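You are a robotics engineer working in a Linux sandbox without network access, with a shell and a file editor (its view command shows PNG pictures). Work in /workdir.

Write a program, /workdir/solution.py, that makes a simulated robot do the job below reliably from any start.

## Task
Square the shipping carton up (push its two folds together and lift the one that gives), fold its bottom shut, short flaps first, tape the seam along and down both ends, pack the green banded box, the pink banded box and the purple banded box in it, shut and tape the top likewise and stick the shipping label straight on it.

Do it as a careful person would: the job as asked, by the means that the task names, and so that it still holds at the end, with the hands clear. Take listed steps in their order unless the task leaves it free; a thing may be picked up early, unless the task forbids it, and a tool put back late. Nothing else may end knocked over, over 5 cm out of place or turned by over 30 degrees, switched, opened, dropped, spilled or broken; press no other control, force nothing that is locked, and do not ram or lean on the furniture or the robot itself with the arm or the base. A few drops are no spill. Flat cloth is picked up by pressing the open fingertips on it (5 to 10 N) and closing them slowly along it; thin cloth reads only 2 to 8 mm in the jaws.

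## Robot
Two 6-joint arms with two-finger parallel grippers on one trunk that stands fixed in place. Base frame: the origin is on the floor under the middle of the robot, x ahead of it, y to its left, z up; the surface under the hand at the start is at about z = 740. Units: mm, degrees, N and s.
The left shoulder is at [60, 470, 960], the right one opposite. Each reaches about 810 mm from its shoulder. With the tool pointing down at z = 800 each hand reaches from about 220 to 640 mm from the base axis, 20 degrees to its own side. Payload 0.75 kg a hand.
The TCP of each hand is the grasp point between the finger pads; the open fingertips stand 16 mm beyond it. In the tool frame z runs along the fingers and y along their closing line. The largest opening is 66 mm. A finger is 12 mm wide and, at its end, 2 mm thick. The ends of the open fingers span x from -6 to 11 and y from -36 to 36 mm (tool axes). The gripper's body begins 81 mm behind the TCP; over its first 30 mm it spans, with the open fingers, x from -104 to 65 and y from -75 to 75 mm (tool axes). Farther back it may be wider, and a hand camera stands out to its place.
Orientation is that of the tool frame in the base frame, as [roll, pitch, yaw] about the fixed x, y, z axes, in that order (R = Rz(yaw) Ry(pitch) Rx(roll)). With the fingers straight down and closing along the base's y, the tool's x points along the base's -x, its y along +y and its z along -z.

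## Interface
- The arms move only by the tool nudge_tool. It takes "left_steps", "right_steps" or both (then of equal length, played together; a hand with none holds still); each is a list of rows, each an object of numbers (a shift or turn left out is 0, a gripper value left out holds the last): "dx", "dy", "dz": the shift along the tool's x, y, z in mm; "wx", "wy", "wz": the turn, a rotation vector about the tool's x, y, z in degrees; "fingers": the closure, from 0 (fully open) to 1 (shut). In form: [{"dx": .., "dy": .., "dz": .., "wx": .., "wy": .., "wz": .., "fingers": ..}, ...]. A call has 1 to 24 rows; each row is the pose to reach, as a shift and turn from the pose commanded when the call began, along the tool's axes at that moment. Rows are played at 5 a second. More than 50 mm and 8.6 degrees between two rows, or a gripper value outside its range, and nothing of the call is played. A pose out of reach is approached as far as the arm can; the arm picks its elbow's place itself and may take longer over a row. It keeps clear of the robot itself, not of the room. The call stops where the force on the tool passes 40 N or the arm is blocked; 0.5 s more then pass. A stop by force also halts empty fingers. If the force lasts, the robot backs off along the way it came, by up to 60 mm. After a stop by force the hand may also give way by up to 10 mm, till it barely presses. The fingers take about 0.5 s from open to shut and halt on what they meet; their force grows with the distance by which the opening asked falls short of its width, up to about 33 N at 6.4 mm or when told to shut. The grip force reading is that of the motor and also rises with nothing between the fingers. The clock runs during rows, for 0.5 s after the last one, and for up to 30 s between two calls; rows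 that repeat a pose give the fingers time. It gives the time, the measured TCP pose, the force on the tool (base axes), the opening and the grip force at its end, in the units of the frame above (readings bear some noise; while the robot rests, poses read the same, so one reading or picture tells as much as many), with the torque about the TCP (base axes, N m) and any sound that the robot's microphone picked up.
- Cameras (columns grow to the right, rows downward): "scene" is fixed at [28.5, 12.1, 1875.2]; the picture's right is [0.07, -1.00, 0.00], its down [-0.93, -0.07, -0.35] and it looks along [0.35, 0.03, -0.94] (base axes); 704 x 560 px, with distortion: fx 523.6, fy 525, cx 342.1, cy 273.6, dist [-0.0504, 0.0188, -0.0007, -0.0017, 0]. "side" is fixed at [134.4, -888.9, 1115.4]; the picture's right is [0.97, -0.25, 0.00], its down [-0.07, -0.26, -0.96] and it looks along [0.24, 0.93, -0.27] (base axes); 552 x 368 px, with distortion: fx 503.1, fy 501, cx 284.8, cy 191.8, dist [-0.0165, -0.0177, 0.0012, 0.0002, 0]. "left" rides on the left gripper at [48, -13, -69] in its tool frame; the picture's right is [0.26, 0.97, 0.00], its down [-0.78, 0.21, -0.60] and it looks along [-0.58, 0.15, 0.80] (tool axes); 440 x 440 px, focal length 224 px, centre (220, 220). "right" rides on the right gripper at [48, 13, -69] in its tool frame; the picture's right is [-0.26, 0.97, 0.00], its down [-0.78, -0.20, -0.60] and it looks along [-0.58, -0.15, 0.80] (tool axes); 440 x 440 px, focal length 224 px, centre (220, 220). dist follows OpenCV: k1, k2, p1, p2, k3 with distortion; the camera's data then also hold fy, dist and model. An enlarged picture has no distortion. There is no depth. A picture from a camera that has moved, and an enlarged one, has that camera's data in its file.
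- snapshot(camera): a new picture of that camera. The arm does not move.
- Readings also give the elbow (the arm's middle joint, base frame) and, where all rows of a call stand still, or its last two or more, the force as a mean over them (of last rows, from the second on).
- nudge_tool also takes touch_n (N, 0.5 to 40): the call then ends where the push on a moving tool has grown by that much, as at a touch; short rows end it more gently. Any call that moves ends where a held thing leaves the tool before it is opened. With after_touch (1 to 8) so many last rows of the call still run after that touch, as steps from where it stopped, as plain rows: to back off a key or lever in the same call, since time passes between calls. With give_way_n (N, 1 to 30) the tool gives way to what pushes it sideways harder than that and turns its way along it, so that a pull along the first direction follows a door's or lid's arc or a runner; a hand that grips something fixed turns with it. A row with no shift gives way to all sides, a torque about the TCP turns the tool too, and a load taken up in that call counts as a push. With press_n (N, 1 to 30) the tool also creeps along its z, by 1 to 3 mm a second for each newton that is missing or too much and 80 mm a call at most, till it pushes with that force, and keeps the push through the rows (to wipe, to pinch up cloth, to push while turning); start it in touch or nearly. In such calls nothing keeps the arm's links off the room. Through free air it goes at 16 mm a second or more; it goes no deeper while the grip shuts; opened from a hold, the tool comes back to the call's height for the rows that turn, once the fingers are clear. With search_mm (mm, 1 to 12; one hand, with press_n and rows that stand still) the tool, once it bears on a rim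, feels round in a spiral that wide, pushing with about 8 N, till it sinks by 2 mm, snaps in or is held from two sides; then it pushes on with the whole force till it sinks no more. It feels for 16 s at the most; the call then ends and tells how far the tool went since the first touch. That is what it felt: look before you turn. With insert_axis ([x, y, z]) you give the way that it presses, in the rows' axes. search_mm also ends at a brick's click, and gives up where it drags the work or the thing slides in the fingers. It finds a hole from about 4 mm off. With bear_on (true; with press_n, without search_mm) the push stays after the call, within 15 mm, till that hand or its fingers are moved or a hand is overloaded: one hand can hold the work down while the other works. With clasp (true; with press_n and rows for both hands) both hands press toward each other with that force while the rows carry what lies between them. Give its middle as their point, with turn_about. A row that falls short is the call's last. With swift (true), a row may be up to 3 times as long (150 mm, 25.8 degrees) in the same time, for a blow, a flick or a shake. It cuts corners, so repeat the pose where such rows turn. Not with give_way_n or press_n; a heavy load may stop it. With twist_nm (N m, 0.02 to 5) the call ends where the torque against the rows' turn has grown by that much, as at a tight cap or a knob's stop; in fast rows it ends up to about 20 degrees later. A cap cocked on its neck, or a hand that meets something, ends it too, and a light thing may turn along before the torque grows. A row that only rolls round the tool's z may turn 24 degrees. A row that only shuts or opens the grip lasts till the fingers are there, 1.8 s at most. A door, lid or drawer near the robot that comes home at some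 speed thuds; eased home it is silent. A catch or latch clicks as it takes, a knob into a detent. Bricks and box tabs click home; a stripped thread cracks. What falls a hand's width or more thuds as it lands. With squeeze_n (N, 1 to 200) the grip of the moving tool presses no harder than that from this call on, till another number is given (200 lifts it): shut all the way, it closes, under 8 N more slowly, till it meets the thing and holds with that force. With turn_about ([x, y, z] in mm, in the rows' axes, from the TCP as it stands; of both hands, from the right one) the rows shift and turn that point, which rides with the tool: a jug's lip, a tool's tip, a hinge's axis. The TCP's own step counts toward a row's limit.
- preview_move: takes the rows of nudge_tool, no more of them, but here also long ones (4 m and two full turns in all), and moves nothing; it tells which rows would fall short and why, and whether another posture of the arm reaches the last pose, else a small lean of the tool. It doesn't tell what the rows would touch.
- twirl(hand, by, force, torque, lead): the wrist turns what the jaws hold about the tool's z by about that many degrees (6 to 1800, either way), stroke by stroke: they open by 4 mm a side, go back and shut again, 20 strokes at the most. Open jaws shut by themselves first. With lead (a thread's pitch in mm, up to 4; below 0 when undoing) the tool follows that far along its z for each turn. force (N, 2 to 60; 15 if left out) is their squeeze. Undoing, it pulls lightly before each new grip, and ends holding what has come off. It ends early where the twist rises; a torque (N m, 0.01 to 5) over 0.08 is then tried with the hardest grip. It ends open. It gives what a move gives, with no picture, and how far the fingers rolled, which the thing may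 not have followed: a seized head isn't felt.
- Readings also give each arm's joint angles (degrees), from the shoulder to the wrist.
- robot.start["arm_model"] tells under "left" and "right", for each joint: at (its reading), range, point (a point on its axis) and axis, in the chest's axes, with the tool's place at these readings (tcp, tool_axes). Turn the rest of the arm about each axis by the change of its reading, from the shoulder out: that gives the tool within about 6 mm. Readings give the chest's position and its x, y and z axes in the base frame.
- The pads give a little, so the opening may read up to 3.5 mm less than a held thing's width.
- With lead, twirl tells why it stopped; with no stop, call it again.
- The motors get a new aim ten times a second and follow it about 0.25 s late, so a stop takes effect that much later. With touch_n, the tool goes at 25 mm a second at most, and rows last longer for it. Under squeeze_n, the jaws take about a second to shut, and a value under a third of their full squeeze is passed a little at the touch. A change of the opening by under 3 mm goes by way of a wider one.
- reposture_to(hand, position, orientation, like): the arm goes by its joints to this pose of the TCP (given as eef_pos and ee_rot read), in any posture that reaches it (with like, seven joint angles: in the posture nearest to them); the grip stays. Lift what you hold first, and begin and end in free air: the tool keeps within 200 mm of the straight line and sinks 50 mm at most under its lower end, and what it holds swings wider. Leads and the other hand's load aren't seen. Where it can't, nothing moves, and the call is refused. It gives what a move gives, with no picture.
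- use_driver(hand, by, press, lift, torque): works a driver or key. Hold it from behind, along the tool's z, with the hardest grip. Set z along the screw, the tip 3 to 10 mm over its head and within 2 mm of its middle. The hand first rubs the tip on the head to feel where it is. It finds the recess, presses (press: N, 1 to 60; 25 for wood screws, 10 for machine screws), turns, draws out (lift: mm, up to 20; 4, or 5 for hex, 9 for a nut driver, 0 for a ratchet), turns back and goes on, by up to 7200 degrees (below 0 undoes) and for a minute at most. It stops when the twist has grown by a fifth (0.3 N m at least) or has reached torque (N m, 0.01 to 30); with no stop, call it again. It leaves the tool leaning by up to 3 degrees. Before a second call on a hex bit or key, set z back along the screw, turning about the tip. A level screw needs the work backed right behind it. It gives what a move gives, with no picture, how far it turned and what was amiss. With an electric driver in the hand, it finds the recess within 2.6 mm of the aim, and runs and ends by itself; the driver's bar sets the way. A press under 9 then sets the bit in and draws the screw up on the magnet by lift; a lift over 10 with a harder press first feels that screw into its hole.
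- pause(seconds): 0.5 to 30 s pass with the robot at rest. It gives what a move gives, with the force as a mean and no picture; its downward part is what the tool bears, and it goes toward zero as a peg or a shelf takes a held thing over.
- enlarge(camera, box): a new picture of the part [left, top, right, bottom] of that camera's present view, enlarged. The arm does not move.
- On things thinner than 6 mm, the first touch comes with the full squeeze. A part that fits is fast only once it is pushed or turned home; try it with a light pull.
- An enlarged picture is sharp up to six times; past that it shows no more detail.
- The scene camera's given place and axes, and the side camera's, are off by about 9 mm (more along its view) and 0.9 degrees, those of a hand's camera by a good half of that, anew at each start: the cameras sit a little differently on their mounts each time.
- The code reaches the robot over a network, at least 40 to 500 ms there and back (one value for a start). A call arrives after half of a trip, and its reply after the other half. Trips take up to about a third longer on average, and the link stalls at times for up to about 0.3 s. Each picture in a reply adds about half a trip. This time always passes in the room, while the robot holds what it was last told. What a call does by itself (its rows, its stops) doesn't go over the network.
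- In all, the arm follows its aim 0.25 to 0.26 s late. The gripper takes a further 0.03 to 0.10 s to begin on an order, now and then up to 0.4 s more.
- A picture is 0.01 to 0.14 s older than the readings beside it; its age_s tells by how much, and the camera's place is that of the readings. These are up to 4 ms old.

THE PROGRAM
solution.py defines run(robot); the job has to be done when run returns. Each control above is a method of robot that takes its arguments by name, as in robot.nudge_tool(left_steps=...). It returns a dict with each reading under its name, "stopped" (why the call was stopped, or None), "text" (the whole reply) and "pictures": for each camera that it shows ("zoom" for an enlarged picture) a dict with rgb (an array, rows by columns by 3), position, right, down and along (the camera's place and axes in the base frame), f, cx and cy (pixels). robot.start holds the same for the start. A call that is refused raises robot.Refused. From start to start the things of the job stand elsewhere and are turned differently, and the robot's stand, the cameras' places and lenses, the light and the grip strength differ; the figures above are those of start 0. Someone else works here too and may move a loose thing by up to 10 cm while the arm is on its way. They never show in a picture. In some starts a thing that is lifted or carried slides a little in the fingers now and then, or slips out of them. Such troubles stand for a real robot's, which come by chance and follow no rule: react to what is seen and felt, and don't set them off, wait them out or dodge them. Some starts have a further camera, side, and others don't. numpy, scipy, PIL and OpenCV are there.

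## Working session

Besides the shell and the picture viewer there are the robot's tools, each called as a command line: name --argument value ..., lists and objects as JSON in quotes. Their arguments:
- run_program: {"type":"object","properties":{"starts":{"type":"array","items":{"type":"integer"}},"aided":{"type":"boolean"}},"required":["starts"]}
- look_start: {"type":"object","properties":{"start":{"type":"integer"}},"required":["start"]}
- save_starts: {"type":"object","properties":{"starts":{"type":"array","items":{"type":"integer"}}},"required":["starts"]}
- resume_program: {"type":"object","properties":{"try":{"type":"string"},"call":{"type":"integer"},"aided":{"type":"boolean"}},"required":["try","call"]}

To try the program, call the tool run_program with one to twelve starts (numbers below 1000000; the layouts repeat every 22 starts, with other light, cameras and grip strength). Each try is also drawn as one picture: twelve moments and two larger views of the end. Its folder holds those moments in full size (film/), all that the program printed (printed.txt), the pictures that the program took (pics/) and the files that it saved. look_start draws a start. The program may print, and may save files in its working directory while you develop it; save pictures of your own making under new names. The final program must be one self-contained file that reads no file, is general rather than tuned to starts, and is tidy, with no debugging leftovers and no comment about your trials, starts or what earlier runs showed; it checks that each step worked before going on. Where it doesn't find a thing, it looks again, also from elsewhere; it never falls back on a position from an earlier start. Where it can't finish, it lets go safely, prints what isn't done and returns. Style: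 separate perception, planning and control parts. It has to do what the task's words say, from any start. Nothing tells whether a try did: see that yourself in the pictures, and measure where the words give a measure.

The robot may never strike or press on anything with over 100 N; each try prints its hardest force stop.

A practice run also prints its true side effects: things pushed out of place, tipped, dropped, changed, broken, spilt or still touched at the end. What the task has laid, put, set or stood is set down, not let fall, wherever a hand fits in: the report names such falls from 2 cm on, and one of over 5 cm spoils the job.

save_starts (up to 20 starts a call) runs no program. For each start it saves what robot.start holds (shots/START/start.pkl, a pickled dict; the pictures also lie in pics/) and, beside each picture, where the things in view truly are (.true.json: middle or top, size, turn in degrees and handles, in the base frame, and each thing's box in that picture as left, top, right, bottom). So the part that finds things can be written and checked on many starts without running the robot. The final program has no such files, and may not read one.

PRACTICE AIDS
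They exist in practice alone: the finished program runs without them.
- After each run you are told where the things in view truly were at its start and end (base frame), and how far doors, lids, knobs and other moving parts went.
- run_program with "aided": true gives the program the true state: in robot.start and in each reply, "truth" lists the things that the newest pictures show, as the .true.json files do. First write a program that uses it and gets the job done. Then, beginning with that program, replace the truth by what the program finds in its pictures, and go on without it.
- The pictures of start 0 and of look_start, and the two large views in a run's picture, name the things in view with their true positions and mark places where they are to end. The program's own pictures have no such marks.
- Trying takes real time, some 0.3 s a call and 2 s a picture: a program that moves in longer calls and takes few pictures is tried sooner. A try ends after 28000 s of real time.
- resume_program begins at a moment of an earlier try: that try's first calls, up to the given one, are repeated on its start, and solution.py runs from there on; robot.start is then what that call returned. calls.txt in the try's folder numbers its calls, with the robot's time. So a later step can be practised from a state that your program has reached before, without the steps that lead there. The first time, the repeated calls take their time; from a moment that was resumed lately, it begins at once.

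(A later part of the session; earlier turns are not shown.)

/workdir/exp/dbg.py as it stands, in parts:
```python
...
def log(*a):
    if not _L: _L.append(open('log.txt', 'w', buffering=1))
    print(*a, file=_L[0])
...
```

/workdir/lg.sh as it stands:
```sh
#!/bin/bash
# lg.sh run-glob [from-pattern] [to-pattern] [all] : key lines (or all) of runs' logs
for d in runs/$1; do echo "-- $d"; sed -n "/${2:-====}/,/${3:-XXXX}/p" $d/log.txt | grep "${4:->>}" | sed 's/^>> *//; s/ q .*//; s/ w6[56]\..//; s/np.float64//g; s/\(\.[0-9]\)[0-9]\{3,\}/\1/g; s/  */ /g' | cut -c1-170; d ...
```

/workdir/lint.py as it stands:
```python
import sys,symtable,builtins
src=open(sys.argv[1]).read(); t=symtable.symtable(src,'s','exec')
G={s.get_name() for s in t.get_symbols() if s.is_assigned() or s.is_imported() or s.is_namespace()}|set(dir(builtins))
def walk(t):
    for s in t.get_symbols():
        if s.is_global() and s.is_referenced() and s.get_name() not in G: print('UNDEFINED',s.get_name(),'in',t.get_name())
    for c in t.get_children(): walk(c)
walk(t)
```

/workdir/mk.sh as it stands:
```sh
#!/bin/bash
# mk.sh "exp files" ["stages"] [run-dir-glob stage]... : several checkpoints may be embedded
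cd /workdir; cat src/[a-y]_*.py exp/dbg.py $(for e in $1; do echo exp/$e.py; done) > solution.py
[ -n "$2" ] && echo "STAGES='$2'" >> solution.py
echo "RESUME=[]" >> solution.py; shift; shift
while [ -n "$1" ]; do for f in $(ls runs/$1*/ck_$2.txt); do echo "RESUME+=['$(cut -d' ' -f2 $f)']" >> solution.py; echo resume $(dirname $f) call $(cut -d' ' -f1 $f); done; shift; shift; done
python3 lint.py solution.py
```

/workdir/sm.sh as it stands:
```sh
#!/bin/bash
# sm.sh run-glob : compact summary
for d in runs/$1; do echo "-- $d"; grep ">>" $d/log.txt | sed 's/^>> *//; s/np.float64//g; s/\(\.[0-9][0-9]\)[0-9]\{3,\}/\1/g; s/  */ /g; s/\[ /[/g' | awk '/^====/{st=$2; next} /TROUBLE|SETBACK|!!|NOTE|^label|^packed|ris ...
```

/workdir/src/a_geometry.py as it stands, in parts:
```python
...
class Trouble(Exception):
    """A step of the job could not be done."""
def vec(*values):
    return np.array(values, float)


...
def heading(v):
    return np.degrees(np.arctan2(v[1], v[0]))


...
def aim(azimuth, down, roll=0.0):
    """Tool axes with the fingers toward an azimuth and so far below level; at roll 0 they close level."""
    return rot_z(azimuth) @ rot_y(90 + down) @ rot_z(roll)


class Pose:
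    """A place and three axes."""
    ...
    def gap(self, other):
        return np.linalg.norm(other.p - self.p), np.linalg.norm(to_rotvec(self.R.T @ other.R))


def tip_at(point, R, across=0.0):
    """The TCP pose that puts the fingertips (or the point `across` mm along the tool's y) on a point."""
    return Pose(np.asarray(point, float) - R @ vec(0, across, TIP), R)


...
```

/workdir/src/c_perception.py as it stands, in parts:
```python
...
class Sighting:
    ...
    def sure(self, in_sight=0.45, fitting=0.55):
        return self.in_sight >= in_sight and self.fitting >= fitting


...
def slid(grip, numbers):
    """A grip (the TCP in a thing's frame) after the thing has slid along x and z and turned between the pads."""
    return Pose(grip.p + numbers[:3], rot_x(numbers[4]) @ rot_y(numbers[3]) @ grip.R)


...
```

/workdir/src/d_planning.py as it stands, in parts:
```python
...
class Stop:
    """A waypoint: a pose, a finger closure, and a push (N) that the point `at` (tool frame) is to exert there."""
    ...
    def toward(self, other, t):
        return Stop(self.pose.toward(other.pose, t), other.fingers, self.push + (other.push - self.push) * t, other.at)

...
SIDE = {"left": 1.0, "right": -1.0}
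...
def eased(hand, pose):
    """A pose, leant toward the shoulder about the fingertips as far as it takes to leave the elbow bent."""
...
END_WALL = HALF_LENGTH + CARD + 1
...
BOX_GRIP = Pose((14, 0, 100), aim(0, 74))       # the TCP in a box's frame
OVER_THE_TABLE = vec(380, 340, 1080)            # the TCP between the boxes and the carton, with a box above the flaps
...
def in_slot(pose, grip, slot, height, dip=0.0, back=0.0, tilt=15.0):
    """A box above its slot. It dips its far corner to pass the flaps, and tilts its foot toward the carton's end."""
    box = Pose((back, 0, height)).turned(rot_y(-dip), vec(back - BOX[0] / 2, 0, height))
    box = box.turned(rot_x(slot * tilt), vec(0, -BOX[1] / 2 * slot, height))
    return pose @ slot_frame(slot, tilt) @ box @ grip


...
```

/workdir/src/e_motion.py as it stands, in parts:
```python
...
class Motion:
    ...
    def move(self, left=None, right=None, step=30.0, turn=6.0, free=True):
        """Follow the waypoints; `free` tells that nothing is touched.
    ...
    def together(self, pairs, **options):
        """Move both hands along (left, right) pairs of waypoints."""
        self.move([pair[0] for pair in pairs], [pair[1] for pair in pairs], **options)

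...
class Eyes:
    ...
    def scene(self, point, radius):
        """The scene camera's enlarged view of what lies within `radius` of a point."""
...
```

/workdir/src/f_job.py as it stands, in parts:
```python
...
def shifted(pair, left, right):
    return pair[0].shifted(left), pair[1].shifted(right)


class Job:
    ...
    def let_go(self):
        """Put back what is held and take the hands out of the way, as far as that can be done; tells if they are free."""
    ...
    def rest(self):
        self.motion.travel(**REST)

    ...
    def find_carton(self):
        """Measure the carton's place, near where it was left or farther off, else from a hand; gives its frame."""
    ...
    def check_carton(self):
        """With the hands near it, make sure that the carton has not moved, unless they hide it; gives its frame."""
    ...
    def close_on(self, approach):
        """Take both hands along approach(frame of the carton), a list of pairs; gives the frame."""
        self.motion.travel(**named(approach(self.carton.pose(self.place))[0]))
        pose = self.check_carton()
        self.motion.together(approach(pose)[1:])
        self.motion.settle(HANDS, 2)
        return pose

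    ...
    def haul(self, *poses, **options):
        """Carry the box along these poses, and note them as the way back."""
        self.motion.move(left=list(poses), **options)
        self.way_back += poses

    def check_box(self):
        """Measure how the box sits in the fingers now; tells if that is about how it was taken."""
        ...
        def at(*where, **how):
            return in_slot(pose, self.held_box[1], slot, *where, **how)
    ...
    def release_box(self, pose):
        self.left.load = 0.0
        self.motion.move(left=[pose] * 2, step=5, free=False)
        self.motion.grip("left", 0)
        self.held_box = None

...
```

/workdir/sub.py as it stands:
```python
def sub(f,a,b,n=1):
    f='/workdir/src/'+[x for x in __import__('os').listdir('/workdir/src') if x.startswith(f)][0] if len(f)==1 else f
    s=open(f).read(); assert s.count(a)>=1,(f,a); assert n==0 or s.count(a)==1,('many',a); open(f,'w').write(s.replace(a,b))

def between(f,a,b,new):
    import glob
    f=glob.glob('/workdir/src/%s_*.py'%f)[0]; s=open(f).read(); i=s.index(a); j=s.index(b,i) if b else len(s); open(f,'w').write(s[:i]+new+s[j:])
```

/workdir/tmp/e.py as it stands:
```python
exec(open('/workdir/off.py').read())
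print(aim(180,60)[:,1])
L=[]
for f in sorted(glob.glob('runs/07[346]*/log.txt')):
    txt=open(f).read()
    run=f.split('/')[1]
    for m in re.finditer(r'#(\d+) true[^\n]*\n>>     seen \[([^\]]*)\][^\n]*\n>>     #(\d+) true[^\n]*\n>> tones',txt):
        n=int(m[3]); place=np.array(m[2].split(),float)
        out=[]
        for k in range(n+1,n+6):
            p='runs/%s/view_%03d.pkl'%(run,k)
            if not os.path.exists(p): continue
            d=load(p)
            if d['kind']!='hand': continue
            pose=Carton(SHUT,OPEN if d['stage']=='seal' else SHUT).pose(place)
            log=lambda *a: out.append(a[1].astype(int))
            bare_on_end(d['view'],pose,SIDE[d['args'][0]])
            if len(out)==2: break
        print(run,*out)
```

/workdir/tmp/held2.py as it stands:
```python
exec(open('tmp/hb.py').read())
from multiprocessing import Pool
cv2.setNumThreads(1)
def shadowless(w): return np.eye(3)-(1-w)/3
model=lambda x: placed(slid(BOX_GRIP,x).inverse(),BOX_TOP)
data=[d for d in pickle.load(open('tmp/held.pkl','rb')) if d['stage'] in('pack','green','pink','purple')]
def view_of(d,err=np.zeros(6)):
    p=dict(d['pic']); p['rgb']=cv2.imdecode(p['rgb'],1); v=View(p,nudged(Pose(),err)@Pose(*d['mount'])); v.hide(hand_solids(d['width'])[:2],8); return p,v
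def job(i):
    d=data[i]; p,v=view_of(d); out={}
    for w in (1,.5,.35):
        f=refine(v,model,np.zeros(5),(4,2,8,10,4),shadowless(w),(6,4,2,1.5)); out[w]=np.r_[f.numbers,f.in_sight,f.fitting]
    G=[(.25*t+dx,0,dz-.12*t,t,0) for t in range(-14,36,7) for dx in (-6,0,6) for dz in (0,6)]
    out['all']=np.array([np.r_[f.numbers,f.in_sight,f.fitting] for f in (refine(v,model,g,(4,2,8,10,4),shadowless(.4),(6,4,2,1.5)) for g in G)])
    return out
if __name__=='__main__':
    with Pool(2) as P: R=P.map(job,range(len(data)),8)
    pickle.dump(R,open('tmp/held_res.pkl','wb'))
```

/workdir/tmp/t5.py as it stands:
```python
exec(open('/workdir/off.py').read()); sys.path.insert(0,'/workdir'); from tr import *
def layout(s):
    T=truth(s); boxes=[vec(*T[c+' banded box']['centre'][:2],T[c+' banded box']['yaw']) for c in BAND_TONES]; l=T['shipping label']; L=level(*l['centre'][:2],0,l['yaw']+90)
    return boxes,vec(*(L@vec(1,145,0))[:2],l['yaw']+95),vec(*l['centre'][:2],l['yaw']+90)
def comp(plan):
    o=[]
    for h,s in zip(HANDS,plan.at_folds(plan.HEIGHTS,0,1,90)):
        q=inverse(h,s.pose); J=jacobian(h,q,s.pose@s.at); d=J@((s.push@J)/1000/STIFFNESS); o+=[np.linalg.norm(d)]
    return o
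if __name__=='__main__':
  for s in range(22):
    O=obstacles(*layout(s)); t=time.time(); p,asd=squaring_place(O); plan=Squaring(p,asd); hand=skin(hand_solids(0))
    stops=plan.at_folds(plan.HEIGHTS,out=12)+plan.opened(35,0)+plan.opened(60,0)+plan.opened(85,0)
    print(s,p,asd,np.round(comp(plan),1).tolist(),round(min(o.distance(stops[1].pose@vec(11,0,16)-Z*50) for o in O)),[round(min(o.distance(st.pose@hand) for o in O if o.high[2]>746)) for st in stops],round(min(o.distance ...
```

```bash
cd /workdir; cat tmp/held5.py; time python3 tmp/held5.py | tail -40
```

```text
exec(open('tmp/held2.py').read().replace("__name__=='__main__'","False"))
np.set_printoptions(precision=2,suppress=True,linewidth=170)
data=[d for d in data if not d['name'].startswith('067_56')]
def job(i):
    out=[]
    for e in (0,1):
        p,v=view_of(data[i],e*np.random.default_rng(i).normal(size=6)*(2,1,2,.7,1,.7)); f=locate_held_box(v,Pose(),BOX_GRIP); out.append(np.r_[f.numbers,f.in_sight,f.fitting])
    return out
if __name__=='__main__':
    with Pool(2) as P: A=np.array(P.map(job,range(len(data)),8))
    for e in (0,1): print(np.percentile(A[:,e],[0,.3,1,5,50,95,99,99.7,100],axis=0))
    for d,a in zip(data,A):
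        if a[:,6].min()<.8 or np.abs(a[0,:5]-a[1,:5]).max()>7: print(d['name'],a[0],a[1])
    D='runs/082_start205/pics/'; m,s=mount_from(D+'323_left'); rng=np.random.default_rng(0)
    for n in ('348','351','353','356'):
        o=[]
        for k in range(14):
            p,v=hv(D+n+'_left',nudged(Pose(),rng.normal(size=6)*(2,1,2,.7,1,.7))@m); f=locate_held_box(v,Pose(),BOX_GRIP); o.append((f.numbers[3],f.fitting))
        print(n,np.array(o)[:,0].round(),np.array(o)[:,1].min())
[[-6.37 -2.3  -8.39 -4.09 -7.12  0.38  0.85]
 [-5.75 -2.08 -8.29 -1.75 -5.9   0.39  0.89]
 [-5.48 -1.8  -5.46 -1.15 -4.65  0.39  0.91]
 [-4.72 -1.23 -3.26 -0.59 -1.21  0.41  0.94]
 [-0.76 -0.08 -0.56  0.08  0.1   0.44  0.98]
 [ 1.37  0.9   3.41  2.48  3.77  0.48  1.  ]
 [ 2.52  1.37  5.23  4.2   6.62  0.51  1.  ]
 [ 4.12  1.81  6.01  4.72  7.39  0.51  1.  ]
 [ 4.78  2.36  9.2   6.77  8.41  0.52  1.  ]]
[[-11.7   -3.73  -9.42  -7.33  -7.78   0.38   0.8 ]
 [ -9.23  -3.46  -8.6   -3.46  -6.85   0.39   0.84]
 [ -8.02  -2.94  -6.1   -2.72  -5.37   0.39   0.86]
 [ -5.95  -2.1   -4.54  -1.8   -2.35   0.41   0.91]
 [ -0.91  -0.05  -0.27   0.25   0.12   0.45   0.98]
 [  3.41   2.02   4.65   2.98   3.69   0.48   1.  ]
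 [  4.66   2.8    6.46   4.82   6.98   0.51   1.  ]
 [  5.25   2.98   7.08   5.6    7.56   0.52   1.  ]
 [  5.84   3.87  10.     6.16   9.14   0.52   1.  ]]
073_85#339 [-2.49 -1.57  2.45  1.04  8.04  0.51  0.94] [ 4.21 -3.44 -2.95 -7.33  9.14  0.48  0.86]
074_86#337 [-3.31  0.45  0.15 -0.18 -0.26  0.44  0.98] [-11.7   -0.31  -3.84  -1.16  -1.13   0.43   0.95]
348 [ 1.  1.  1.  2.  1.  1.  2. -1.  1.  2.  0.  1.  1.  1.] 0.9069767441860465
351 [ 2.  0. -0.  2.  2.  0.  1.  3. -0.  0.  1.  1.  1.  1.] 0.9512195121951219
353 [25. 28. 26. 28. 28. 28. 26. 26. 26. 25. 25. 30. 24. 26.] 0.9574468085106383
356 [38. 39. 39. 39. 37. 39. 37. 39. 37. 38. 38. 38. 38. 37.] 0.9411764705882353
real	1m55.017s
user	3m34.937s
sys	0m1.763s
```

```bash
cd /workdir && cat > tmp/e2.py <<'E'
from sub import sub
sub('f','''        if seen.sure(0.25, 0.6):
            self.held_box = colour, slid(grip, seen.numbers)
        return seen.sure(0.25, 0.52)
''','''        if not seen.sure(0.25, 0.72):
            return False
        self.held_box = colour, slid(grip, seen.numbers)
        return BOX_GRIP.gap(self.held_box[1])[1] < 15
''')
sub('f','''            return in_slot(pose, self.held_box[1], slot, *where, **how)
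        self.haul(Pose(OVER_THE_TABLE, at(0).R), at(224, 15, 12, 0), turn=8)
        pose = self.check_carton()
        if not self.check_box():
            raise Trouble("the box sits askew in the fingers")
''','''            return in_slot(pose, self.held_box[1], slot, *where, **how)

        def look():
            if not self.check_box():
                raise Trouble("the box sits askew in the fingers")
        self.haul(Pose(OVER_THE_TABLE, at(0).R), at(224, 15, 12, 0), turn=8)
        pose = self.check_carton()
        look()
''')
sub('f','''            self.check_box()
            motion.move(left=at(height, tilt=tilt), step=12, free=False)
''','''            look()
            motion.move(left=at(height, tilt=tilt), step=12, free=False)
''')
sub('f','''        self.check_box()
        self.release_box(at(-3))
''','''        look()
        self.release_box(at(-3))
''')
E
PYTHONPATH=. python3 tmp/e2.py; cat exp/p1.py exp/p2.py; cat dry.py | head -60; grep -h "left_eef_pos\|Setback\|Stopped" runs/082_start205/printed.txt | head -20
```

```text
def probe(self):
    NOW[0]='tape'; self.gun_grip=GUN_GRIP
    motion, pose = self.motion, self.find_carton()
    def roll(*stops, step=5):
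        motion.move(right=[rolling(pose, self.gun_grip, *stop) for stop in stops], step=step, turn=4, free=False)
    motion.move(right=rolling(pose, self.gun_grip, -195, 80, -10, y=60), step=15, turn=5)
    motion.travel(left=astride_seam(pose, 95))
    motion.move(left=[astride_seam(pose, 32, 3), astride_seam(pose, 3, 8)], step=8, free=False)
    top = motion.bear(left=astride_seam(pose, 0, 20))["left"]
    self.carton = Carton(SHUT, self.carton.lower)
    motion.move(right=[rolling(pose, self.gun_grip, *stop) for stop in ((-165, 30, -10), (-160, -25, -15))], step=15)
    for f in (1,3,5,7): roll((-ON_END, -25, -15, (f, 0)), step=4)
    for z in range(-17,57,8): roll((-ON_END, z, -15, (7, 0)))
    roll((-ON_END, 60, -15, (1.2, 0))); roll((-134, 80, -12, (1.2, 0)), (-108, 86, -10), step=4)
    for f in (0,2,4,6,8): roll((-108,ON_TOP,-10,(0,-f)))
    for x in range(-98,-47,10): roll((x,ON_TOP,-8,(0,-8)))
    motion.move(left=[astride_seam(pose, 0), astride_seam(pose, 40), beside_seam(pose, 31)], free=False)
    motion.bear(left=beside_seam(pose, top[2], 20))
    for x in (-10,30,70,90,100,110): roll((x,ON_TOP,np.interp(x,(-50,20,110),(-5,16,40)),(0,-8)))
    roll((120, ON_TOP + 1, 45, (0, -1)), (138, ON_TOP - 1, 52), (146, 62, 56), (144, 54, 56)); motion.settle(['right'])
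    for f in (1,3,5,7): roll((ON_END, 54, 56, (-f, 0)), step=4)
    for z in range(44,-40,-10): roll((ON_END, z, 56, (-7, 0)))
    roll((160, 0, 50), (170, 120, 30), step=10)
WATCH='flip'
_flip=Job.flip
def flip(s):
    Motion.ROWS=6; _flip(s); Motion.ROWS=24
Job.flip=flip
# offline reach / clearance check of the whole job for the 22 layouts:  [N=stages] [KICK=stage] python3 dry.py [layouts] 
exec(open('/workdir/tmp/t5.py').read().split("if __name__")[0])
from scipy.spatial import cKDTree
log=lambda *a:None
def dense(solids,n=3):
    o=[]
    for s in solids:
        for t in np.linspace(0,.5,n): o.append((s[:,None]*t+s[None]*(1-t)).reshape(-1,3))
    return np.unique(np.vstack(o).round(),axis=0)
HS={}
def hand_pts(w):
    w=round(w/6)*6
    if w not in HS: HS[w]=dense(hand_solids(w),2)
    return HS[w]
def boxdist(P,c):
    o=c[0]; A=np.array([c[4]-o,c[2]-o,c[1]-o]); L=np.linalg.norm(A,axis=1); l=(P-o)@(A/L[:,None]).T; b=np.maximum(-l,l-L)
    return (np.linalg.norm(np.maximum(b,0),axis=1)+np.minimum(b.max(1),0)).min()
class Fake:
    Refused=Exception
    def __init__(s,st): s.start=st
locate_held_label=lambda *a:Sighting(np.zeros(4),1,1)
bare_on_lid=bare_on_end=lambda *a:False
locate=lambda v,m,g,*a:Sighting(g,1,1)
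def dry(s,todo,kick=None):
    st=start(s); T=truth(s); T2={k.replace('shipping ','').replace('carton ',''):v for k,v in T.items()}; K,_=true_box(T2); b,g,l=layout(s)
    if 'red tape gun' in T: g=vec(*T['red tape gun']['centre'][:2],T['red tape gun']['yaw'])
    job=Job(Fake(st)); m=job.motion; job.place=vec(*K.p[:2],heading(K.R[:,0]),2); job.things=dict(zip(BAND_TONES,b),gun=g,label=l)
    job.squaring_spot,job.aside=squaring_place(obstacles(job.things))
    worst={}
    def note(k,v,lim):
        k=(NOW[0],k)
        if v<lim and v<worst.get(k,(1e9,))[0]: worst[k]=(v,line())
    def frames():
        f=sys._getframe()
        while f:
            if f.f_locals.get('self') is job: yield f
            f=f.f_back
    def line():
        for f in frames():
            if f.f_code.co_name not in('rest','close_on','home_in','roll'): return f.f_code.co_name+': '+SRC[f.f_lineno-1].strip()[:60]
        return ''
    def play(rows,free):
        plans={h:m.arms[h].commands(r,free) for h,r in rows.items()}; m.sounds+=['rip']*4
        fn={f.f_code.co_name for f in frames()}
        things=dict(job.things,label=l)
        for c in BAND_TONES:
            if c==NOW[0] and (job.held_box or 'take_box' in fn or 'lower_box' in fn): things.pop(c,None)
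        O=obstacles(things); n=2*(len(things)-2); names=['box']*(n//2)+['boxboard']*(n//2)+['gun']*5+['board','plate']
        if job.gun_grip is not None or fn&{'take_gun','put_gun_back'}: O,names=O[:n]+O[-2:],names[:n]+names[-2:]
        C=job.carton.model(job.place) if free and 'stick_label' not in fn else []
        for k in range(len(next(iter(rows.values())))):
            for h in rows:
                a=m.arms[h]; q=plans[h][k][0]; a.angles=q.copy(); a.goal_angles=q; a.aim=rows[h][k]; a.way=plans[h][k][1]
                if a.aim.fingers is not None: a.width=66*(1-a.aim.fingers)
                note(h[0]+' margin',joint_margin(q),5); note(h[0]+' q5',abs(q[4]),13); note(h[0]+' slack',606-np.linalg.norm(arm_points(h,q)[1]-SHOULDER[h]),20)
            P={h:m.arms[h].pose@hand_pts(m.arms[h].width) for h in HANDS}
            F={}
            for h in HANDS:
                e,w,R=arm_points(h,m.arms[h].angles); F[h]=np.vstack([np.linspace(e,w,8),np.linspace(w,w+90*R[:,2],3)])
            note('hands',cKDTree(P['left']).query(P['right'])[0].min(),12)
Setback: the carton cannot be brought into place
Setback: the carton cannot be brought into place
Setback: the carton cannot be brought into place
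Setback: the carton cannot be brought into place
Setback: the carton cannot be brought into place
Stopped while packing the purple banded box: the carton cannot be brought into place.
```

```bash
cd /workdir && cat > exp/c2.py <<'E'
def carrying2(pose, force=0.0, out=0.0, lift=0.0, fingers=1, pitch=(58, 53), height=42):
    turn = (heading(pose.R[:, 0]), (90, 148))
    axes = {"left": aim(np.interp(*turn, (-90, -52)), pitch[0]), "right": aim(np.interp(*turn, (90, 113)), pitch[1])}
    return tuple(Stop(eased(h, tip_at(pose @ vec(s * (END_WALL + out), 0, height + lift), axes[h])),
                      fingers, -s * force * pose.R[:, 0]) for h, s in SIDE.items())
def carry2(self, target, force=9, lift=4, vias=(), step=10, **kw):
        motion = self.motion; C = partial(carrying2, **kw)
        pose = self.close_on(lambda pose: [C(pose, out=38, lift=55+42-kw.get('height',42)), C(pose, out=22)])
        self.place = np.r_[target, self.place[3]]
        end = self.carton.pose(self.place)
        motion.together([C(pose), C(pose, force)], step=5, free=False)
        way = [pose] + [pose.toward(end, t).shifted(pose.R[:, 0] * a) for t, a in vias] + [end]
        motion.together([C(pose, force, lift=lift)], step=4, free=False)
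        log('>> lifted', self.left.error, self.right.error); self.eyes.scene(end.p,250)
        motion.together([C(p, force, lift=lift) for p in way], step=step, turn=4, free=False)
        log('>> carried', self.left.error, self.right.error)
        lags = np.zeros((2, 3))
        for _ in range(3):                                  # the soft arms trail where the carton rubs on the table
            errors = ([arm.error for arm in motion.arms.values()] + lags) @ np.outer(end.R[:, 1], end.R[:, 1])
            if np.abs(errors).max() < 4:
                break
            lags -= errors
            motion.together([shifted(C(end, force, lift=lift), *lags)], step=4, free=False)
        log('>> loaded', self.left.force, self.right.force, self.left.error, self.right.error, lags[:,0]); self.eyes.scene(end.p,250)
        motion.together([shifted(C(end, force, lift=-3), *lags), C(end, lift=-3)], step=4, free=False)
        motion.together([C(end, out=25)], step=8, free=False)
        motion.together([C(end, out=38, lift=55+42-kw.get('height',42))])
        self.rest()
def c2(job):
    job.find_carton()
    for name,kw in (('now',{}),('lift14',dict(lift=14)),('dog',dict(vias=((.5,-45),))),('f12l14',dict(force=12,lift=14)),
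                    ('open',dict(fingers=.45,lift=14)),('low',dict(pitch=(44,44),height=20,lift=14,force=10,fingers=.45))):
        for x in (400,360):
            tgt=vec(x,95,90); before=job.place[:3].copy()
            log('>> ---',name,tgt)
            try: carry2(job,tgt,**kw)
            except Trouble as t: log('>> NOTE',t); job.let_go()
            job.find_carton(); log('>> RESULT',name,'wanted',tgt-before,'left',job.place[:3]-tgt)
E
./mk.sh "c2" "calibrate stock square stand bottom seal flip green pink purple c2"
```

```text
(no output)
```

run_program --starts '[205,212,213,214]' --aided true

```text
start 205: the program ran to its end; ended at 910 s after 522 calls; force stops 0; side effects: none; picture: runs/083_start205/film.png
truly, at the start (base frame, mm): green banded box middle [567.0, 348.0, 800.0], turned -10.0 degrees; shipping carton inside top [367.0, 161.0, 826.0], turned -120.0 degrees; pink banded box middle [581.0, 447.0, 800.0], turned -8.0 degrees; purple banded box middle [596.0, 546.0, 800.0], turned -6.0 degrees; shipping label middle [399.0, -411.0, 821.0], turned -96.0 degrees; shipping carton back wall middle [334.0, -11.0, 751.0], turned to 178.0 degrees (shut 90.0, open 0.0); shipping carton right wall middle [315.0, -43.0, 745.0], turned to 2.0 degrees (shut 90.0, open 0.0); shipping carton back top flap middle [426.0, -64.0, 751.0], turned to 0.0 degrees (shut 90.0, open 0.0); shipping carton right top flap middle [403.0, -95.0, 745.0], turned to -0.0 degrees (shut 90.0, open 0.0); shipping carton back bottom flap middle [242.0, 43.0, 751.0], turned to 0.0 degrees (shut 90.0, open 0.0); shipping carton front top flap middle [509.0, 78.0, 742.0], turned to 0.0 degrees (shut 90.0, open 0.0); shipping carton left wall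 middle [436.0, 164.0, 749.0], turned to 2.0 degrees (shut 90.0, open 0.0); shipping carton left bottom flap middle [348.0, 216.0, 749.0], turned to 0.0 degrees (shut 90.0, open 0.0); shipping carton front bottom flap middle [325.0, 186.0, 742.0], turned to 0.0 degrees (shut 90.0, open 0.0); shipping carton left top flap middle [525.0, 112.0, 749.0], turned to 0.0 degrees (shut 90.0, open 0.0); red tape gun middle [413.0, -270.0, 775.0], turned -1.0 degrees
truly, at the end (base frame, mm): shipping carton middle [457.0, 94.0, 806.0], turned -88.0 degrees; green banded box middle [382.0, 15.0, 801.0], turned 5.0 degrees; shipping carton inside top [373.0, 91.0, 748.0], turned -88.0 degrees; pink banded box middle [370.0, 175.0, 801.0], turned 2.0 degrees; purple banded box middle [372.0, 92.0, 797.0], turned 3.0 degrees; shipping label middle [399.0, -411.0, 821.0], turned -96.0 degrees; shipping carton left top flap middle [368.0, 215.0, 909.0], turned to 0.0 degrees (shut 90.0, open 0.0); shipping carton back top flap middle [287.0, 94.0, 913.0], turned to -1.3 degrees (shut 90.0, open 0.0); shipping carton left wall middle [368.0, 215.0, 806.0], turned to 92.0 degrees (shut 90.0, open 0.0); shipping carton front top flap middle [456.0, 94.0, 913.0], turned to 1.3 degrees (shut 90.0, open 0.0); label feeder middle [425.0, -414.0, 783.0], turned -96.0 degrees; red tape gun middle [417.0, -263.0, 775.0], turned -1.0 degrees; shipping carton right top flap middle [377.0, -28.0, 909.0], turned to -0.0 degrees (shut 90.0, open 0.0); shipping carton back wall middle [288.0, 94.0, 806.0], turned to 88.0 degrees (shut 90.0, open 0.0); tape gun board middle [421.0, -343.0, 743.0], turned -96.0 degrees; shipping carton left bottom flap middle [368.0, 173.0, 745.0], turned to 89.7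 degrees (shut 90.0, open 0.0)
truly, parts that move: shipping carton back wall turns from 90 (shut) to 0 (open) degrees: 178 at the start, 45 to 178 on the way, 88 at the end; shipping carton right wall turns from 90 (shut) to 0 (open) degrees: 2 at the start, 2 to 135 on the way, 92 at the end; shipping carton back top flap turns from 90 (shut) to 0 (open) degrees: 0 at the start, -1.5 to 2.2 on the way, -1.3 at the end; shipping carton right top flap turns from 90 (shut) to 0 (open) degrees: -0 at the start, -0 to -0 on the way, -0 at the end; shipping carton back bottom flap turns from 90 (shut) to 0 (open) degrees: 0 at the start, 0 to 90.4 on the way, 90 at the end; shipping carton front top flap turns from 90 (shut) to 0 (open) degrees: 0 at the start, 0 to 5.7 on the way, 1.3 at the end; shipping carton left wall turns from 90 (shut) to 0 (open) degrees: 2 at the start, 2 to 135 on the way, 92 at the end; shipping carton left bottom flap turns from 90 (shut) to 0 (open) degrees: 0 at the start, 0 to 150.9 on the way, 89.7 at the end

start 212: the program ran to its end; ended at 938 s after 547 calls; force stops 0; side effects: none; picture: runs/083_start212/film.png
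truly, at the start (base frame, mm): shipping carton middle [378.0, 113.0, 742.0], turned -90.0 degrees; green banded box middle [517.0, 448.0, 800.0], turned 81.0 degrees; shipping carton inside top [319.0, 113.0, 826.0], turned -90.0 degrees; pink banded box middle [418.0, 461.0, 800.0], turned 83.0 degrees; purple banded box middle [319.0, 473.0, 800.0], turned 85.0 degrees; shipping label middle [413.0, -417.0, 821.0], turned -90.0 degrees; shipping carton back bottom flap middle [271.0, -52.0, 751.0], turned to 0.0 degrees (shut 90.0, open 0.0); shipping carton back wall middle [378.0, -52.0, 751.0], turned to 178.0 degrees (shut 90.0, open 0.0); shipping carton right bottom flap middle [275.0, -90.0, 745.0], turned to -0.0 degrees (shut 90.0, open 0.0); shipping carton front bottom flap middle [271.0, 113.0, 742.0], turned to 0.0 degrees (shut 90.0, open 0.0); shipping carton left bottom flap middle [275.0, 151.0, 749.0], turned to 0.0 degrees (shut 90.0, open 0.0); shipping carton right wall middle [378.0, -90.0, 745.0], turned to 2.0 degrees (shut 90.0, open 0.0); shipping carton left wall middle [378.0, 150.0, 749.0], turned to 2.0 degrees (shut 90.0, open 0.0); shipping carton back top flap middle [485.0, -52.0, 751.0], turned to 0.0 degrees (shut 90.0, open 0.0); shipping carton front top flap middle [485.0, 113.0, 742.0], turned to 0.0 degrees (shut 90.0, open 0.0); shipping carton left top flap middle [481.0, 150.0, 749.0], turned to 0.0 degrees (shut 90.0, open 0.0)
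truly, at the end (base frame, mm): shipping carton middle [434.0, 98.0, 806.0], turned -92.0 degrees; green banded box middle [351.0, 23.0, 801.0], turned -1.0 degrees; shipping carton inside top [350.0, 101.0, 748.0], turned -92.0 degrees; pink banded box middle [354.0, 186.0, 801.0], turned 0.0 degrees; purple banded box middle [350.0, 99.0, 797.0], turned -1.0 degrees; shipping label middle [413.0, -417.0, 821.0], turned -90.0 degrees; shipping carton left top flap middle [353.0, 219.0, 909.0], turned to -0.0 degrees (shut 90.0, open 0.0); shipping carton back top flap middle [264.0, 97.0, 913.0], turned to -1.3 degrees (shut 90.0, open 0.0); shipping carton left wall middle [353.0, 219.0, 806.0], turned to 87.7 degrees (shut 90.0, open 0.0); shipping carton front top flap middle [434.0, 98.0, 913.0], turned to -0.5 degrees (shut 90.0, open 0.0); label feeder middle [439.0, -417.0, 783.0], turned -90.0 degrees; red tape gun middle [413.0, -269.0, 775.0], turned 5.0 degrees; shipping carton right top flap middle [346.0, -24.0, 909.0], turned to 0.0 degrees (shut 90.0, open 0.0); shipping carton back wall middle [265.0, 97.0, 806.0], turned to 92.3 degrees (shut 90.0, open 0.0); tape gun board middle [428.0, -347.0, 743.0], turned -90.0 degrees; shipping carton left bottom flap middle [354.0, 177.0, 745.0], turned to 89.7 degrees (shut 90.0, open 0.0)
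truly, parts that move: shipping carton back bottom flap turns from 90 (shut) to 0 (open) degrees: 0 at the start, -1.5 to 90.4 on the way, 90 at the end; shipping carton back wall turns from 90 (shut) to 0 (open) degrees: 178 at the start, 45 to 178 on the way, 92.3 at the end; shipping carton right bottom flap turns from 90 (shut) to 0 (open) degrees: -0 at the start, -0 to 154.1 on the way, 89.7 at the end; shipping carton front bottom flap turns from 90 (shut) to 0 (open) degrees: 0 at the start, -1.5 to 90.5 on the way, 90 at the end; shipping carton left bottom flap turns from 90 (shut) to 0 (open) degrees: 0 at the start, 0 to 154.8 on the way, 89.7 at the end; shipping carton right wall turns from 90 (shut) to 0 (open) degrees: 2 at the start, 2 to 135 on the way, 87.7 at the end; shipping carton left wall turns from 90 (shut) to 0 (open) degrees: 2 at the start, 2 to 135 on the way, 87.7 at the end; shipping carton back top flap turns from 90 (shut) to 0 (open) degrees: 0 at the start, -1.5 to 2.8 on the way, -1.3 at the end

start 213: the program ran to its end; ended at 1080 s after 530 calls; force stops 0; side effects: none; picture: runs/083_start213/film.png
truly, at the start (base frame, mm): shipping carton middle [378.0, 113.0, 742.0], turned -90.0 degrees; green banded box middle [487.0, 317.0, 800.0], turned -14.0 degrees; shipping carton inside top [319.0, 113.0, 826.0], turned -90.0 degrees; pink banded box middle [507.0, 415.0, 800.0], turned -12.0 degrees; purple banded box middle [527.0, 513.0, 800.0], turned -10.0 degrees; shipping label middle [413.0, -417.0, 821.0], turned -90.0 degrees; shipping carton back bottom flap middle [271.0, -52.0, 751.0], turned to 0.0 degrees (shut 90.0, open 0.0); shipping carton back wall middle [378.0, -52.0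, 751.0], turned to 178.0 degrees (shut 90.0, open 0.0); shipping carton right bottom flap middle [275.0, -90.0, 745.0], turned to -0.0 degrees (shut 90.0, open 0.0); shipping carton front bottom flap middle [271.0, 113.0, 742.0], turned to 0.0 degrees (shut 90.0, open 0.0); shipping carton left bottom flap middle [275.0, 151.0, 749.0], turned to 0.0 degrees (shut 90.0, open 0.0); shipping carton right wall middle [378.0, -90.0, 745.0], turned to 2.0 degrees (shut 90.0, open 0.0); shipping carton left wall middle [378.0, 150.0, 749.0], turned to 2.0 degrees (shut 90.0, open 0.0); shipping carton back top flap middle [485.0, -52.0, 751.0], turned to 0.0 degrees (shut 90.0, open 0.0); shipping carton front top flap middle [485.0, 113.0, 742.0], turned to 0.0 degrees (shut 90.0, open 0.0); shipping carton left top flap middle [481.0, 150.0, 749.0], turned to 0.0 degrees (shut 90.0, open 0.0)
truly, at the end (base frame, mm): shipping carton middle [443.0, 94.0, 806.0], turned -90.0 degrees; green banded box middle [364.0, 15.0, 801.0], turned 2.0 degrees; shipping carton inside top [359.0, 94.0, 748.0], turned -90.0 degrees; pink banded box middle [359.0, 175.0, 801.0], turned 1.0 degrees; purple banded box middle [358.0, 97.0, 797.0], turned 1.0 degrees; shipping label middle [413.0, -417.0, 821.0], turned -90.0 degrees; shipping carton left top flap middle [359.0, 216.0, 909.0], turned to 0.0 degrees (shut 90.0, open 0.0); shipping carton back top flap middle [274.0, 95.0, 913.0], turned to -1.3 degrees (shut 90.0, open 0.0); shipping carton left wall middle [359.0, 216.0, 806.0], turned to 90.4 degrees (shut 90.0, open 0.0); shipping carton front top flap middle [444.0, 94.0, 913.0], turned to -0.8 degrees (shut 90.0, open 0.0); label feeder middle [439.0, -417.0, 783.0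], turned -90.0 degrees; red tape gun middle [414.0, -269.0, 775.0], turned 5.0 degrees; shipping carton right top flap middle [359.0, -27.0, 909.0], turned to -0.0 degrees (shut 90.0, open 0.0); shipping carton back wall middle [275.0, 95.0, 806.0], turned to 89.6 degrees (shut 90.0, open 0.0); tape gun board middle [428.0, -347.0, 743.0], turned -90.0 degrees; shipping carton left bottom flap middle [358.0, 175.0, 745.0], turned to 89.7 degrees (shut 90.0, open 0.0)
truly, parts that move: shipping carton back bottom flap turns from 90 (shut) to 0 (open) degrees: 0 at the start, -1.4 to 90.5 on the way, 90 at the end; shipping carton back wall turns from 90 (shut) to 0 (open) degrees: 178 at the start, 45 to 178 on the way, 89.6 at the end; shipping carton right bottom flap turns from 90 (shut) to 0 (open) degrees: -0 at the start, -0 to 148.9 on the way, 89.7 at the end; shipping carton front bottom flap turns from 90 (shut) to 0 (open) degrees: 0 at the start, -1.5 to 90.4 on the way, 90 at the end; shipping carton left bottom flap turns from 90 (shut) to 0 (open) degrees: 0 at the start, 0 to 153.1 on the way, 89.7 at the end; shipping carton right wall turns from 90 (shut) to 0 (open) degrees: 2 at the start, 2 to 135 on the way, 90.4 at the end; shipping carton left wall turns from 90 (shut) to 0 (open) degrees: 2 at the start, 2 to 135 on the way, 90.4 at the end; shipping carton back top flap turns from 90 (shut) to 0 (open) degrees: 0 at the start, -1.5 to 3 on the way, -1.3 at the end

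start 214: the program ran to its end; ended at 1013 s after 551 calls; force stops 0; side effects: none; picture: runs/083_start214/film.png
truly, at the start (base frame, mm): shipping carton middle [441.0, 123.0, 742.0], turned -87.0 degrees; green banded box middle [622.0, 494.0, 800.0], turned 109.0 degrees; shipping carton inside top [383.0, 120.0, 826.0], turned -87.0 degrees; pink banded box middle [529.0, 458.0, 800.0], turned 111.0 degrees; purple banded box middle [436.0, 422.0, 800.0], turned 113.0 degrees; shipping label middle [454.0, -413.0, 821.0], turned -92.0 degrees; shipping carton back bottom flap middle [345.0, -48.0, 751.0], turned to 0.0 degrees (shut 90.0, open 0.0); shipping carton right bottom flap middle [351.0, -85.0, 745.0], turned to -0.0 degrees (shut 90.0, open 0.0); shipping carton back wall middle [451.0, -42.0, 751.0], turned to 178.0 degrees (shut 90.0, open 0.0); shipping carton right wall middle [453.0, -79.0, 745.0], turned to 2.0 degrees (shut 90.0, open 0.0); shipping carton front bottom flap middle [335.0, 117.0, 742.0], turned to 0.0 degrees (shut 90.0, open 0.0); shipping carton left bottom flap middle [337.0, 155.0, 749.0], turned to 0.0 degrees (shut 90.0, open 0.0); shipping carton back top flap middle [557.0, -36.0, 751.0], turned to 0.0 degrees (shut 90.0, open 0.0); shipping carton left wall middle [439.0, 160.0, 749.0], turned to 2.0 degrees (shut 90.0, open 0.0); shipping carton right top flap middle [556.0, -73.0, 745.0], turned to -0.0 degrees (shut 90.0, open 0.0); red tape gun middle [456.0, -271.0, 775.0], turned 3.0 degrees
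truly, at the end (base frame, mm): shipping carton middle [441.0, 100.0, 806.0], turned -88.0 degrees; green banded box middle [367.0, 17.0, 801.0], turned -173.0 degrees; shipping carton inside top [357.0, 97.0, 748.0], turned -88.0 degrees; pink banded box middle [355.0, 183.0, 801.0], turned -178.0 degrees; purple banded box middle [358.0, 100.0, 797.0], turned -177.0 degrees; shipping label middle [454.0, -413.0, 821.0], turned -92.0 degrees; shipping carton left top flap middle [352.0, 222.0, 909.0], turned to 0.0 degrees (shut 90.0, open 0.0); shipping carton back top flap middle [272.0, 100.0, 913.0], turned to -1.3 degrees (shut 90.0, open 0.0); shipping carton left wall middle [352.0, 222.0, 806.0], turned to 92.1 degrees (shut 90.0, open 0.0); shipping carton front top flap middle [442.0, 100.0, 913.0], turned to -1.0 degrees (shut 90.0, open 0.0); shipping carton right top flap middle [362.0, -22.0, 909.0], turned to -0.0 degrees (shut 90.0, open 0.0); shipping carton back wall middle [273.0, 100.0, 806.0], turned to 87.9 degrees (shut 90.0, open 0.0); label feeder middle [480.0, -413.0, 783.0], turned -92.0 degrees; red tape gun middle [456.0, -266.0, 775.0], turned 4.0 degrees; shipping carton left bottom flap middle [352.0, 180.0, 745.0], turned to 89.7 degrees (shut 90.0, open 0.0); tape gun board middle [471.0, -343.0, 743.0], turned -92.0 degrees
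truly, parts that move: shipping carton back bottom flap turns from 90 (shut) to 0 (open) degrees: 0 at the start, 0 to 90.3 on the way, 90 at the end; shipping carton right bottom flap turns from 90 (shut) to 0 (open) degrees: -0 at the start, -0 to 152.5 on the way, 89.7 at the end; shipping carton back wall turns from 90 (shut) to 0 (open) degrees: 178 at the start, 45 to 178 on the way, 87.9 at the end; shipping carton right wall turns from 90 (shut) to 0 (open) degrees: 2 at the start, 2 to 135 on the way, 92.1 at the end; shipping carton front bottom flap turns from 90 (shut) to 0 (open) degrees: 0 at the start, 0 to 90.4 on the way, 90 at the end; shipping carton left bottom flap turns from 90 (shut) to 0 (open) degrees: 0 at the start, 0 to 148.5 on the way, 89.7 at the end; shipping carton back top flap turns from 90 (shut) to 0 (open) degrees: 0 at the start, -1.5 to 3.4 on the way, -1.3 at the end; shipping carton left wall turns from 90 (shut) to 0 (open) degrees: 2 at the start, 2 to 135 on the way, 92.1 at the end
```

```bash
cd /workdir; ./sm.sh '083*'; ./lg.sh '083*' '==== c2' XXXX 'RESULT\|NOTE\|!!'
```

```text
-- runs/083_start205
square: rise 20 9 span 411.0
square: rise 90 18 span 389.0
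green: packed [5.5 6.3 2.5] 1.00 1.00 band 0.02 plain 0.28
pink: packed [0.7 -2.1 -0.5] 1.00 0.96 band 0.02 plain 0.10
purple: packed [-1.7 -0.7 1. ] 1.00 0.96 band 0.02 plain 0.18
-- runs/083_start212
square: rise 20 9 span 410.9
green: packed [4.7 9.4 1.2] 1.00 0.86 band 0.02 plain 0.41
pink: packed [0.9 4.6 2.4] 1.00 0.88 band 0.03 plain 0.12
purple: packed [-1.6 0.7 0.9] 1.00 0.88 band 0.02 plain 0.31
-- runs/083_start213
square: rise 20 9 span 410.7
square: rise 90 18 span 387.9
green: packed [4.4 4.4 1.7] 1.00 0.98 band 0.03 plain 0.30
pink: packed [-1.3 -2.6 0.7] 1.00 0.86 band 0.02 plain 0.10
purple: packed [-2.4 2.8 0.4] 1.00 0.97 band 0.02 plain 0.20
-- runs/083_start214
square: rise 20 9 span 414.0
square: rise 90 18 span 390.0
green: packed [6.8 0.8 5. ] 1.00 0.86 band 0.03 plain 0.28
pink: packed [1. -0.8 -0.8] 1.00 0.85 band 0.02 plain 0.10
purple: packed [-1.4 -0.7 1.1] 1.00 0.86 band 0.02 plain 0.19
-- runs/083_start205
RESULT now wanted [42.8 2.7 -1. ] left [-41.2 -0.9 1.8]
RESULT now wanted [ 1.2 0.9 -1.8] left [-1.4 -1.1 1.8]
RESULT lift14 wanted [41.4 1.1 -1.8] left [-41.1 -0.9 2. ]
RESULT lift14 wanted [ 1.1 0.9 -2. ] left [-1.4 -1.2 2. ]
RESULT dog wanted [41.4 1.2 -2. ] left [-22. -4.1 5.7]
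RESULT dog wanted [-18. 4.1 -5.7] left [12.2 -2. 4.2]
RESULT f12l14 wanted [27.8 2. -4.2] left [-27.7 -2.2 4.3]
RESULT f12l14 wanted [-12.3 2.2 -4.3] left [12.1 -3. 4.4]
RESULT open wanted [27.9 3. -4.4] left [-27. -2. 3.6]
RESULT open wanted [-13. 2. -3.6] left [12. -1.9 3.4]
RESULT low wanted [28. 1.9 -3.4] left [8.2 2.1 1.8]
RESULT low wanted [-48.2 -2.1 -1.8] left [8.7 3. 2.8]
-- runs/083_start212
RESULT now wanted [43.7 -0.6 4.2] left [-43.7 1.2 -4.2]
RESULT now wanted [ 3.7 -1.2 4.2] left [-3.7 1.6 -4.3]
RESULT lift14 wanted [43.7 -1.6 4.3] left [-43.1 2.3 -3.7]
RESULT lift14 wanted [ 3.1 -2.3 3.7] left [-3.1 2.4 -3.9]
RESULT dog wanted [43.1 -2.4 3.9] left [-19. -1.7 -0.7]
RESULT dog wanted [-21. 1.7 0.7] left [12.3 -2.6 -2.2]
RESULT f12l14 wanted [27.7 2.6 2.2] left [-26.6 -0. -1.9]
RESULT f12l14 wanted [-13.4 0. 1.9] left [13.2 0.6 -2.3]
RESULT open wanted [26.8 -0.6 2.3] left [-26.8 0.4 -2.1]
RESULT open wanted [-13.2 -0.4 2.1] left [13.1 1.2 -2.4]
RESULT low wanted [26.9 -1.2 2.4] left [-7.1 3.9 -2.8]
RESULT low wanted [-32.9 -3.9 2.8] left [-3.4 4.4 -2. ]
-- runs/083_start213
RESULT now wanted [40.1 1.7 0.7] left [-39.9 -1. -0.7]
RESULT now wanted [-0.1 1. 0.7] left [ 0.1 -0.9 -0.6]
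RESULT lift14 wanted [39.9 0.9 0.6] left [-39.5 -0.3 -0.4]
RESULT lift14 wanted [-0.5 0.3 0.4] left [ 0.4 -0.8 -0.4]
RESULT dog wanted [39.6 0.8 0.4] left [-19.4 -4.4 3.6]
RESULT dog wanted [-20.6 4.4 -3.6] left [10.9 -1.7 2.1]
RESULT f12l14 wanted [29.1 1.7 -2.1] left [-29. -1.6 2.1]
RESULT f12l14 wanted [-11. 1.6 -2.1] left [ 6.6 2.3 -0.1]
RESULT open wanted [33.4 -2.3 0.1] left [-33.5 2.1 -0.1]
RESULT open wanted [-6.5 -2.1 0.1] left [6.3 1.8 0.1]
RESULT low wanted [33.7 -1.8 -0.1] left [-2.8 -0.4 -0.2]
RESULT low wanted [-37.2 0.4 0.2] left [0.4 1.2 0.6]
-- runs/083_start214
RESULT now wanted [45. 3.2 -0. ] left [-43.4 -1.8 0.9]
RESULT now wanted [ 3.4 1.8 -0.9] left [-2.8 -0.7 1.2]
RESULT lift14 wanted [42.8 0.7 -1.2] left [-42.7 -1.1 1.2]
RESULT lift14 wanted [ 2.7 1.1 -1.2] left [-2.7 -1.1 1.3]
RESULT dog wanted [42.7 1.1 -1.3] left [-20.2 -4.7 5.2]
RESULT dog wanted [-19.8 4.7 -5.2] left [10.8 -2.9 3.8]
RESULT f12l14 wanted [29.2 2.9 -3.8] left [-29.2 -3.2 3.8]
RESULT f12l14 wanted [-10.8 3.2 -3.8] left [10.4 -1.9 3.6]
RESULT open wanted [29.6 1.9 -3.6] left [-28.2 -1.3 2.7]
RESULT open wanted [-11.8 1.3 -2.7] left [11. -1. 2.3]
RESULT low wanted [29. 1. -2.3] left [-0.9 -0. 1.1]
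RESULT low wanted [-39.1 0. -1.1] left [4.1 1.7 1.8]
```

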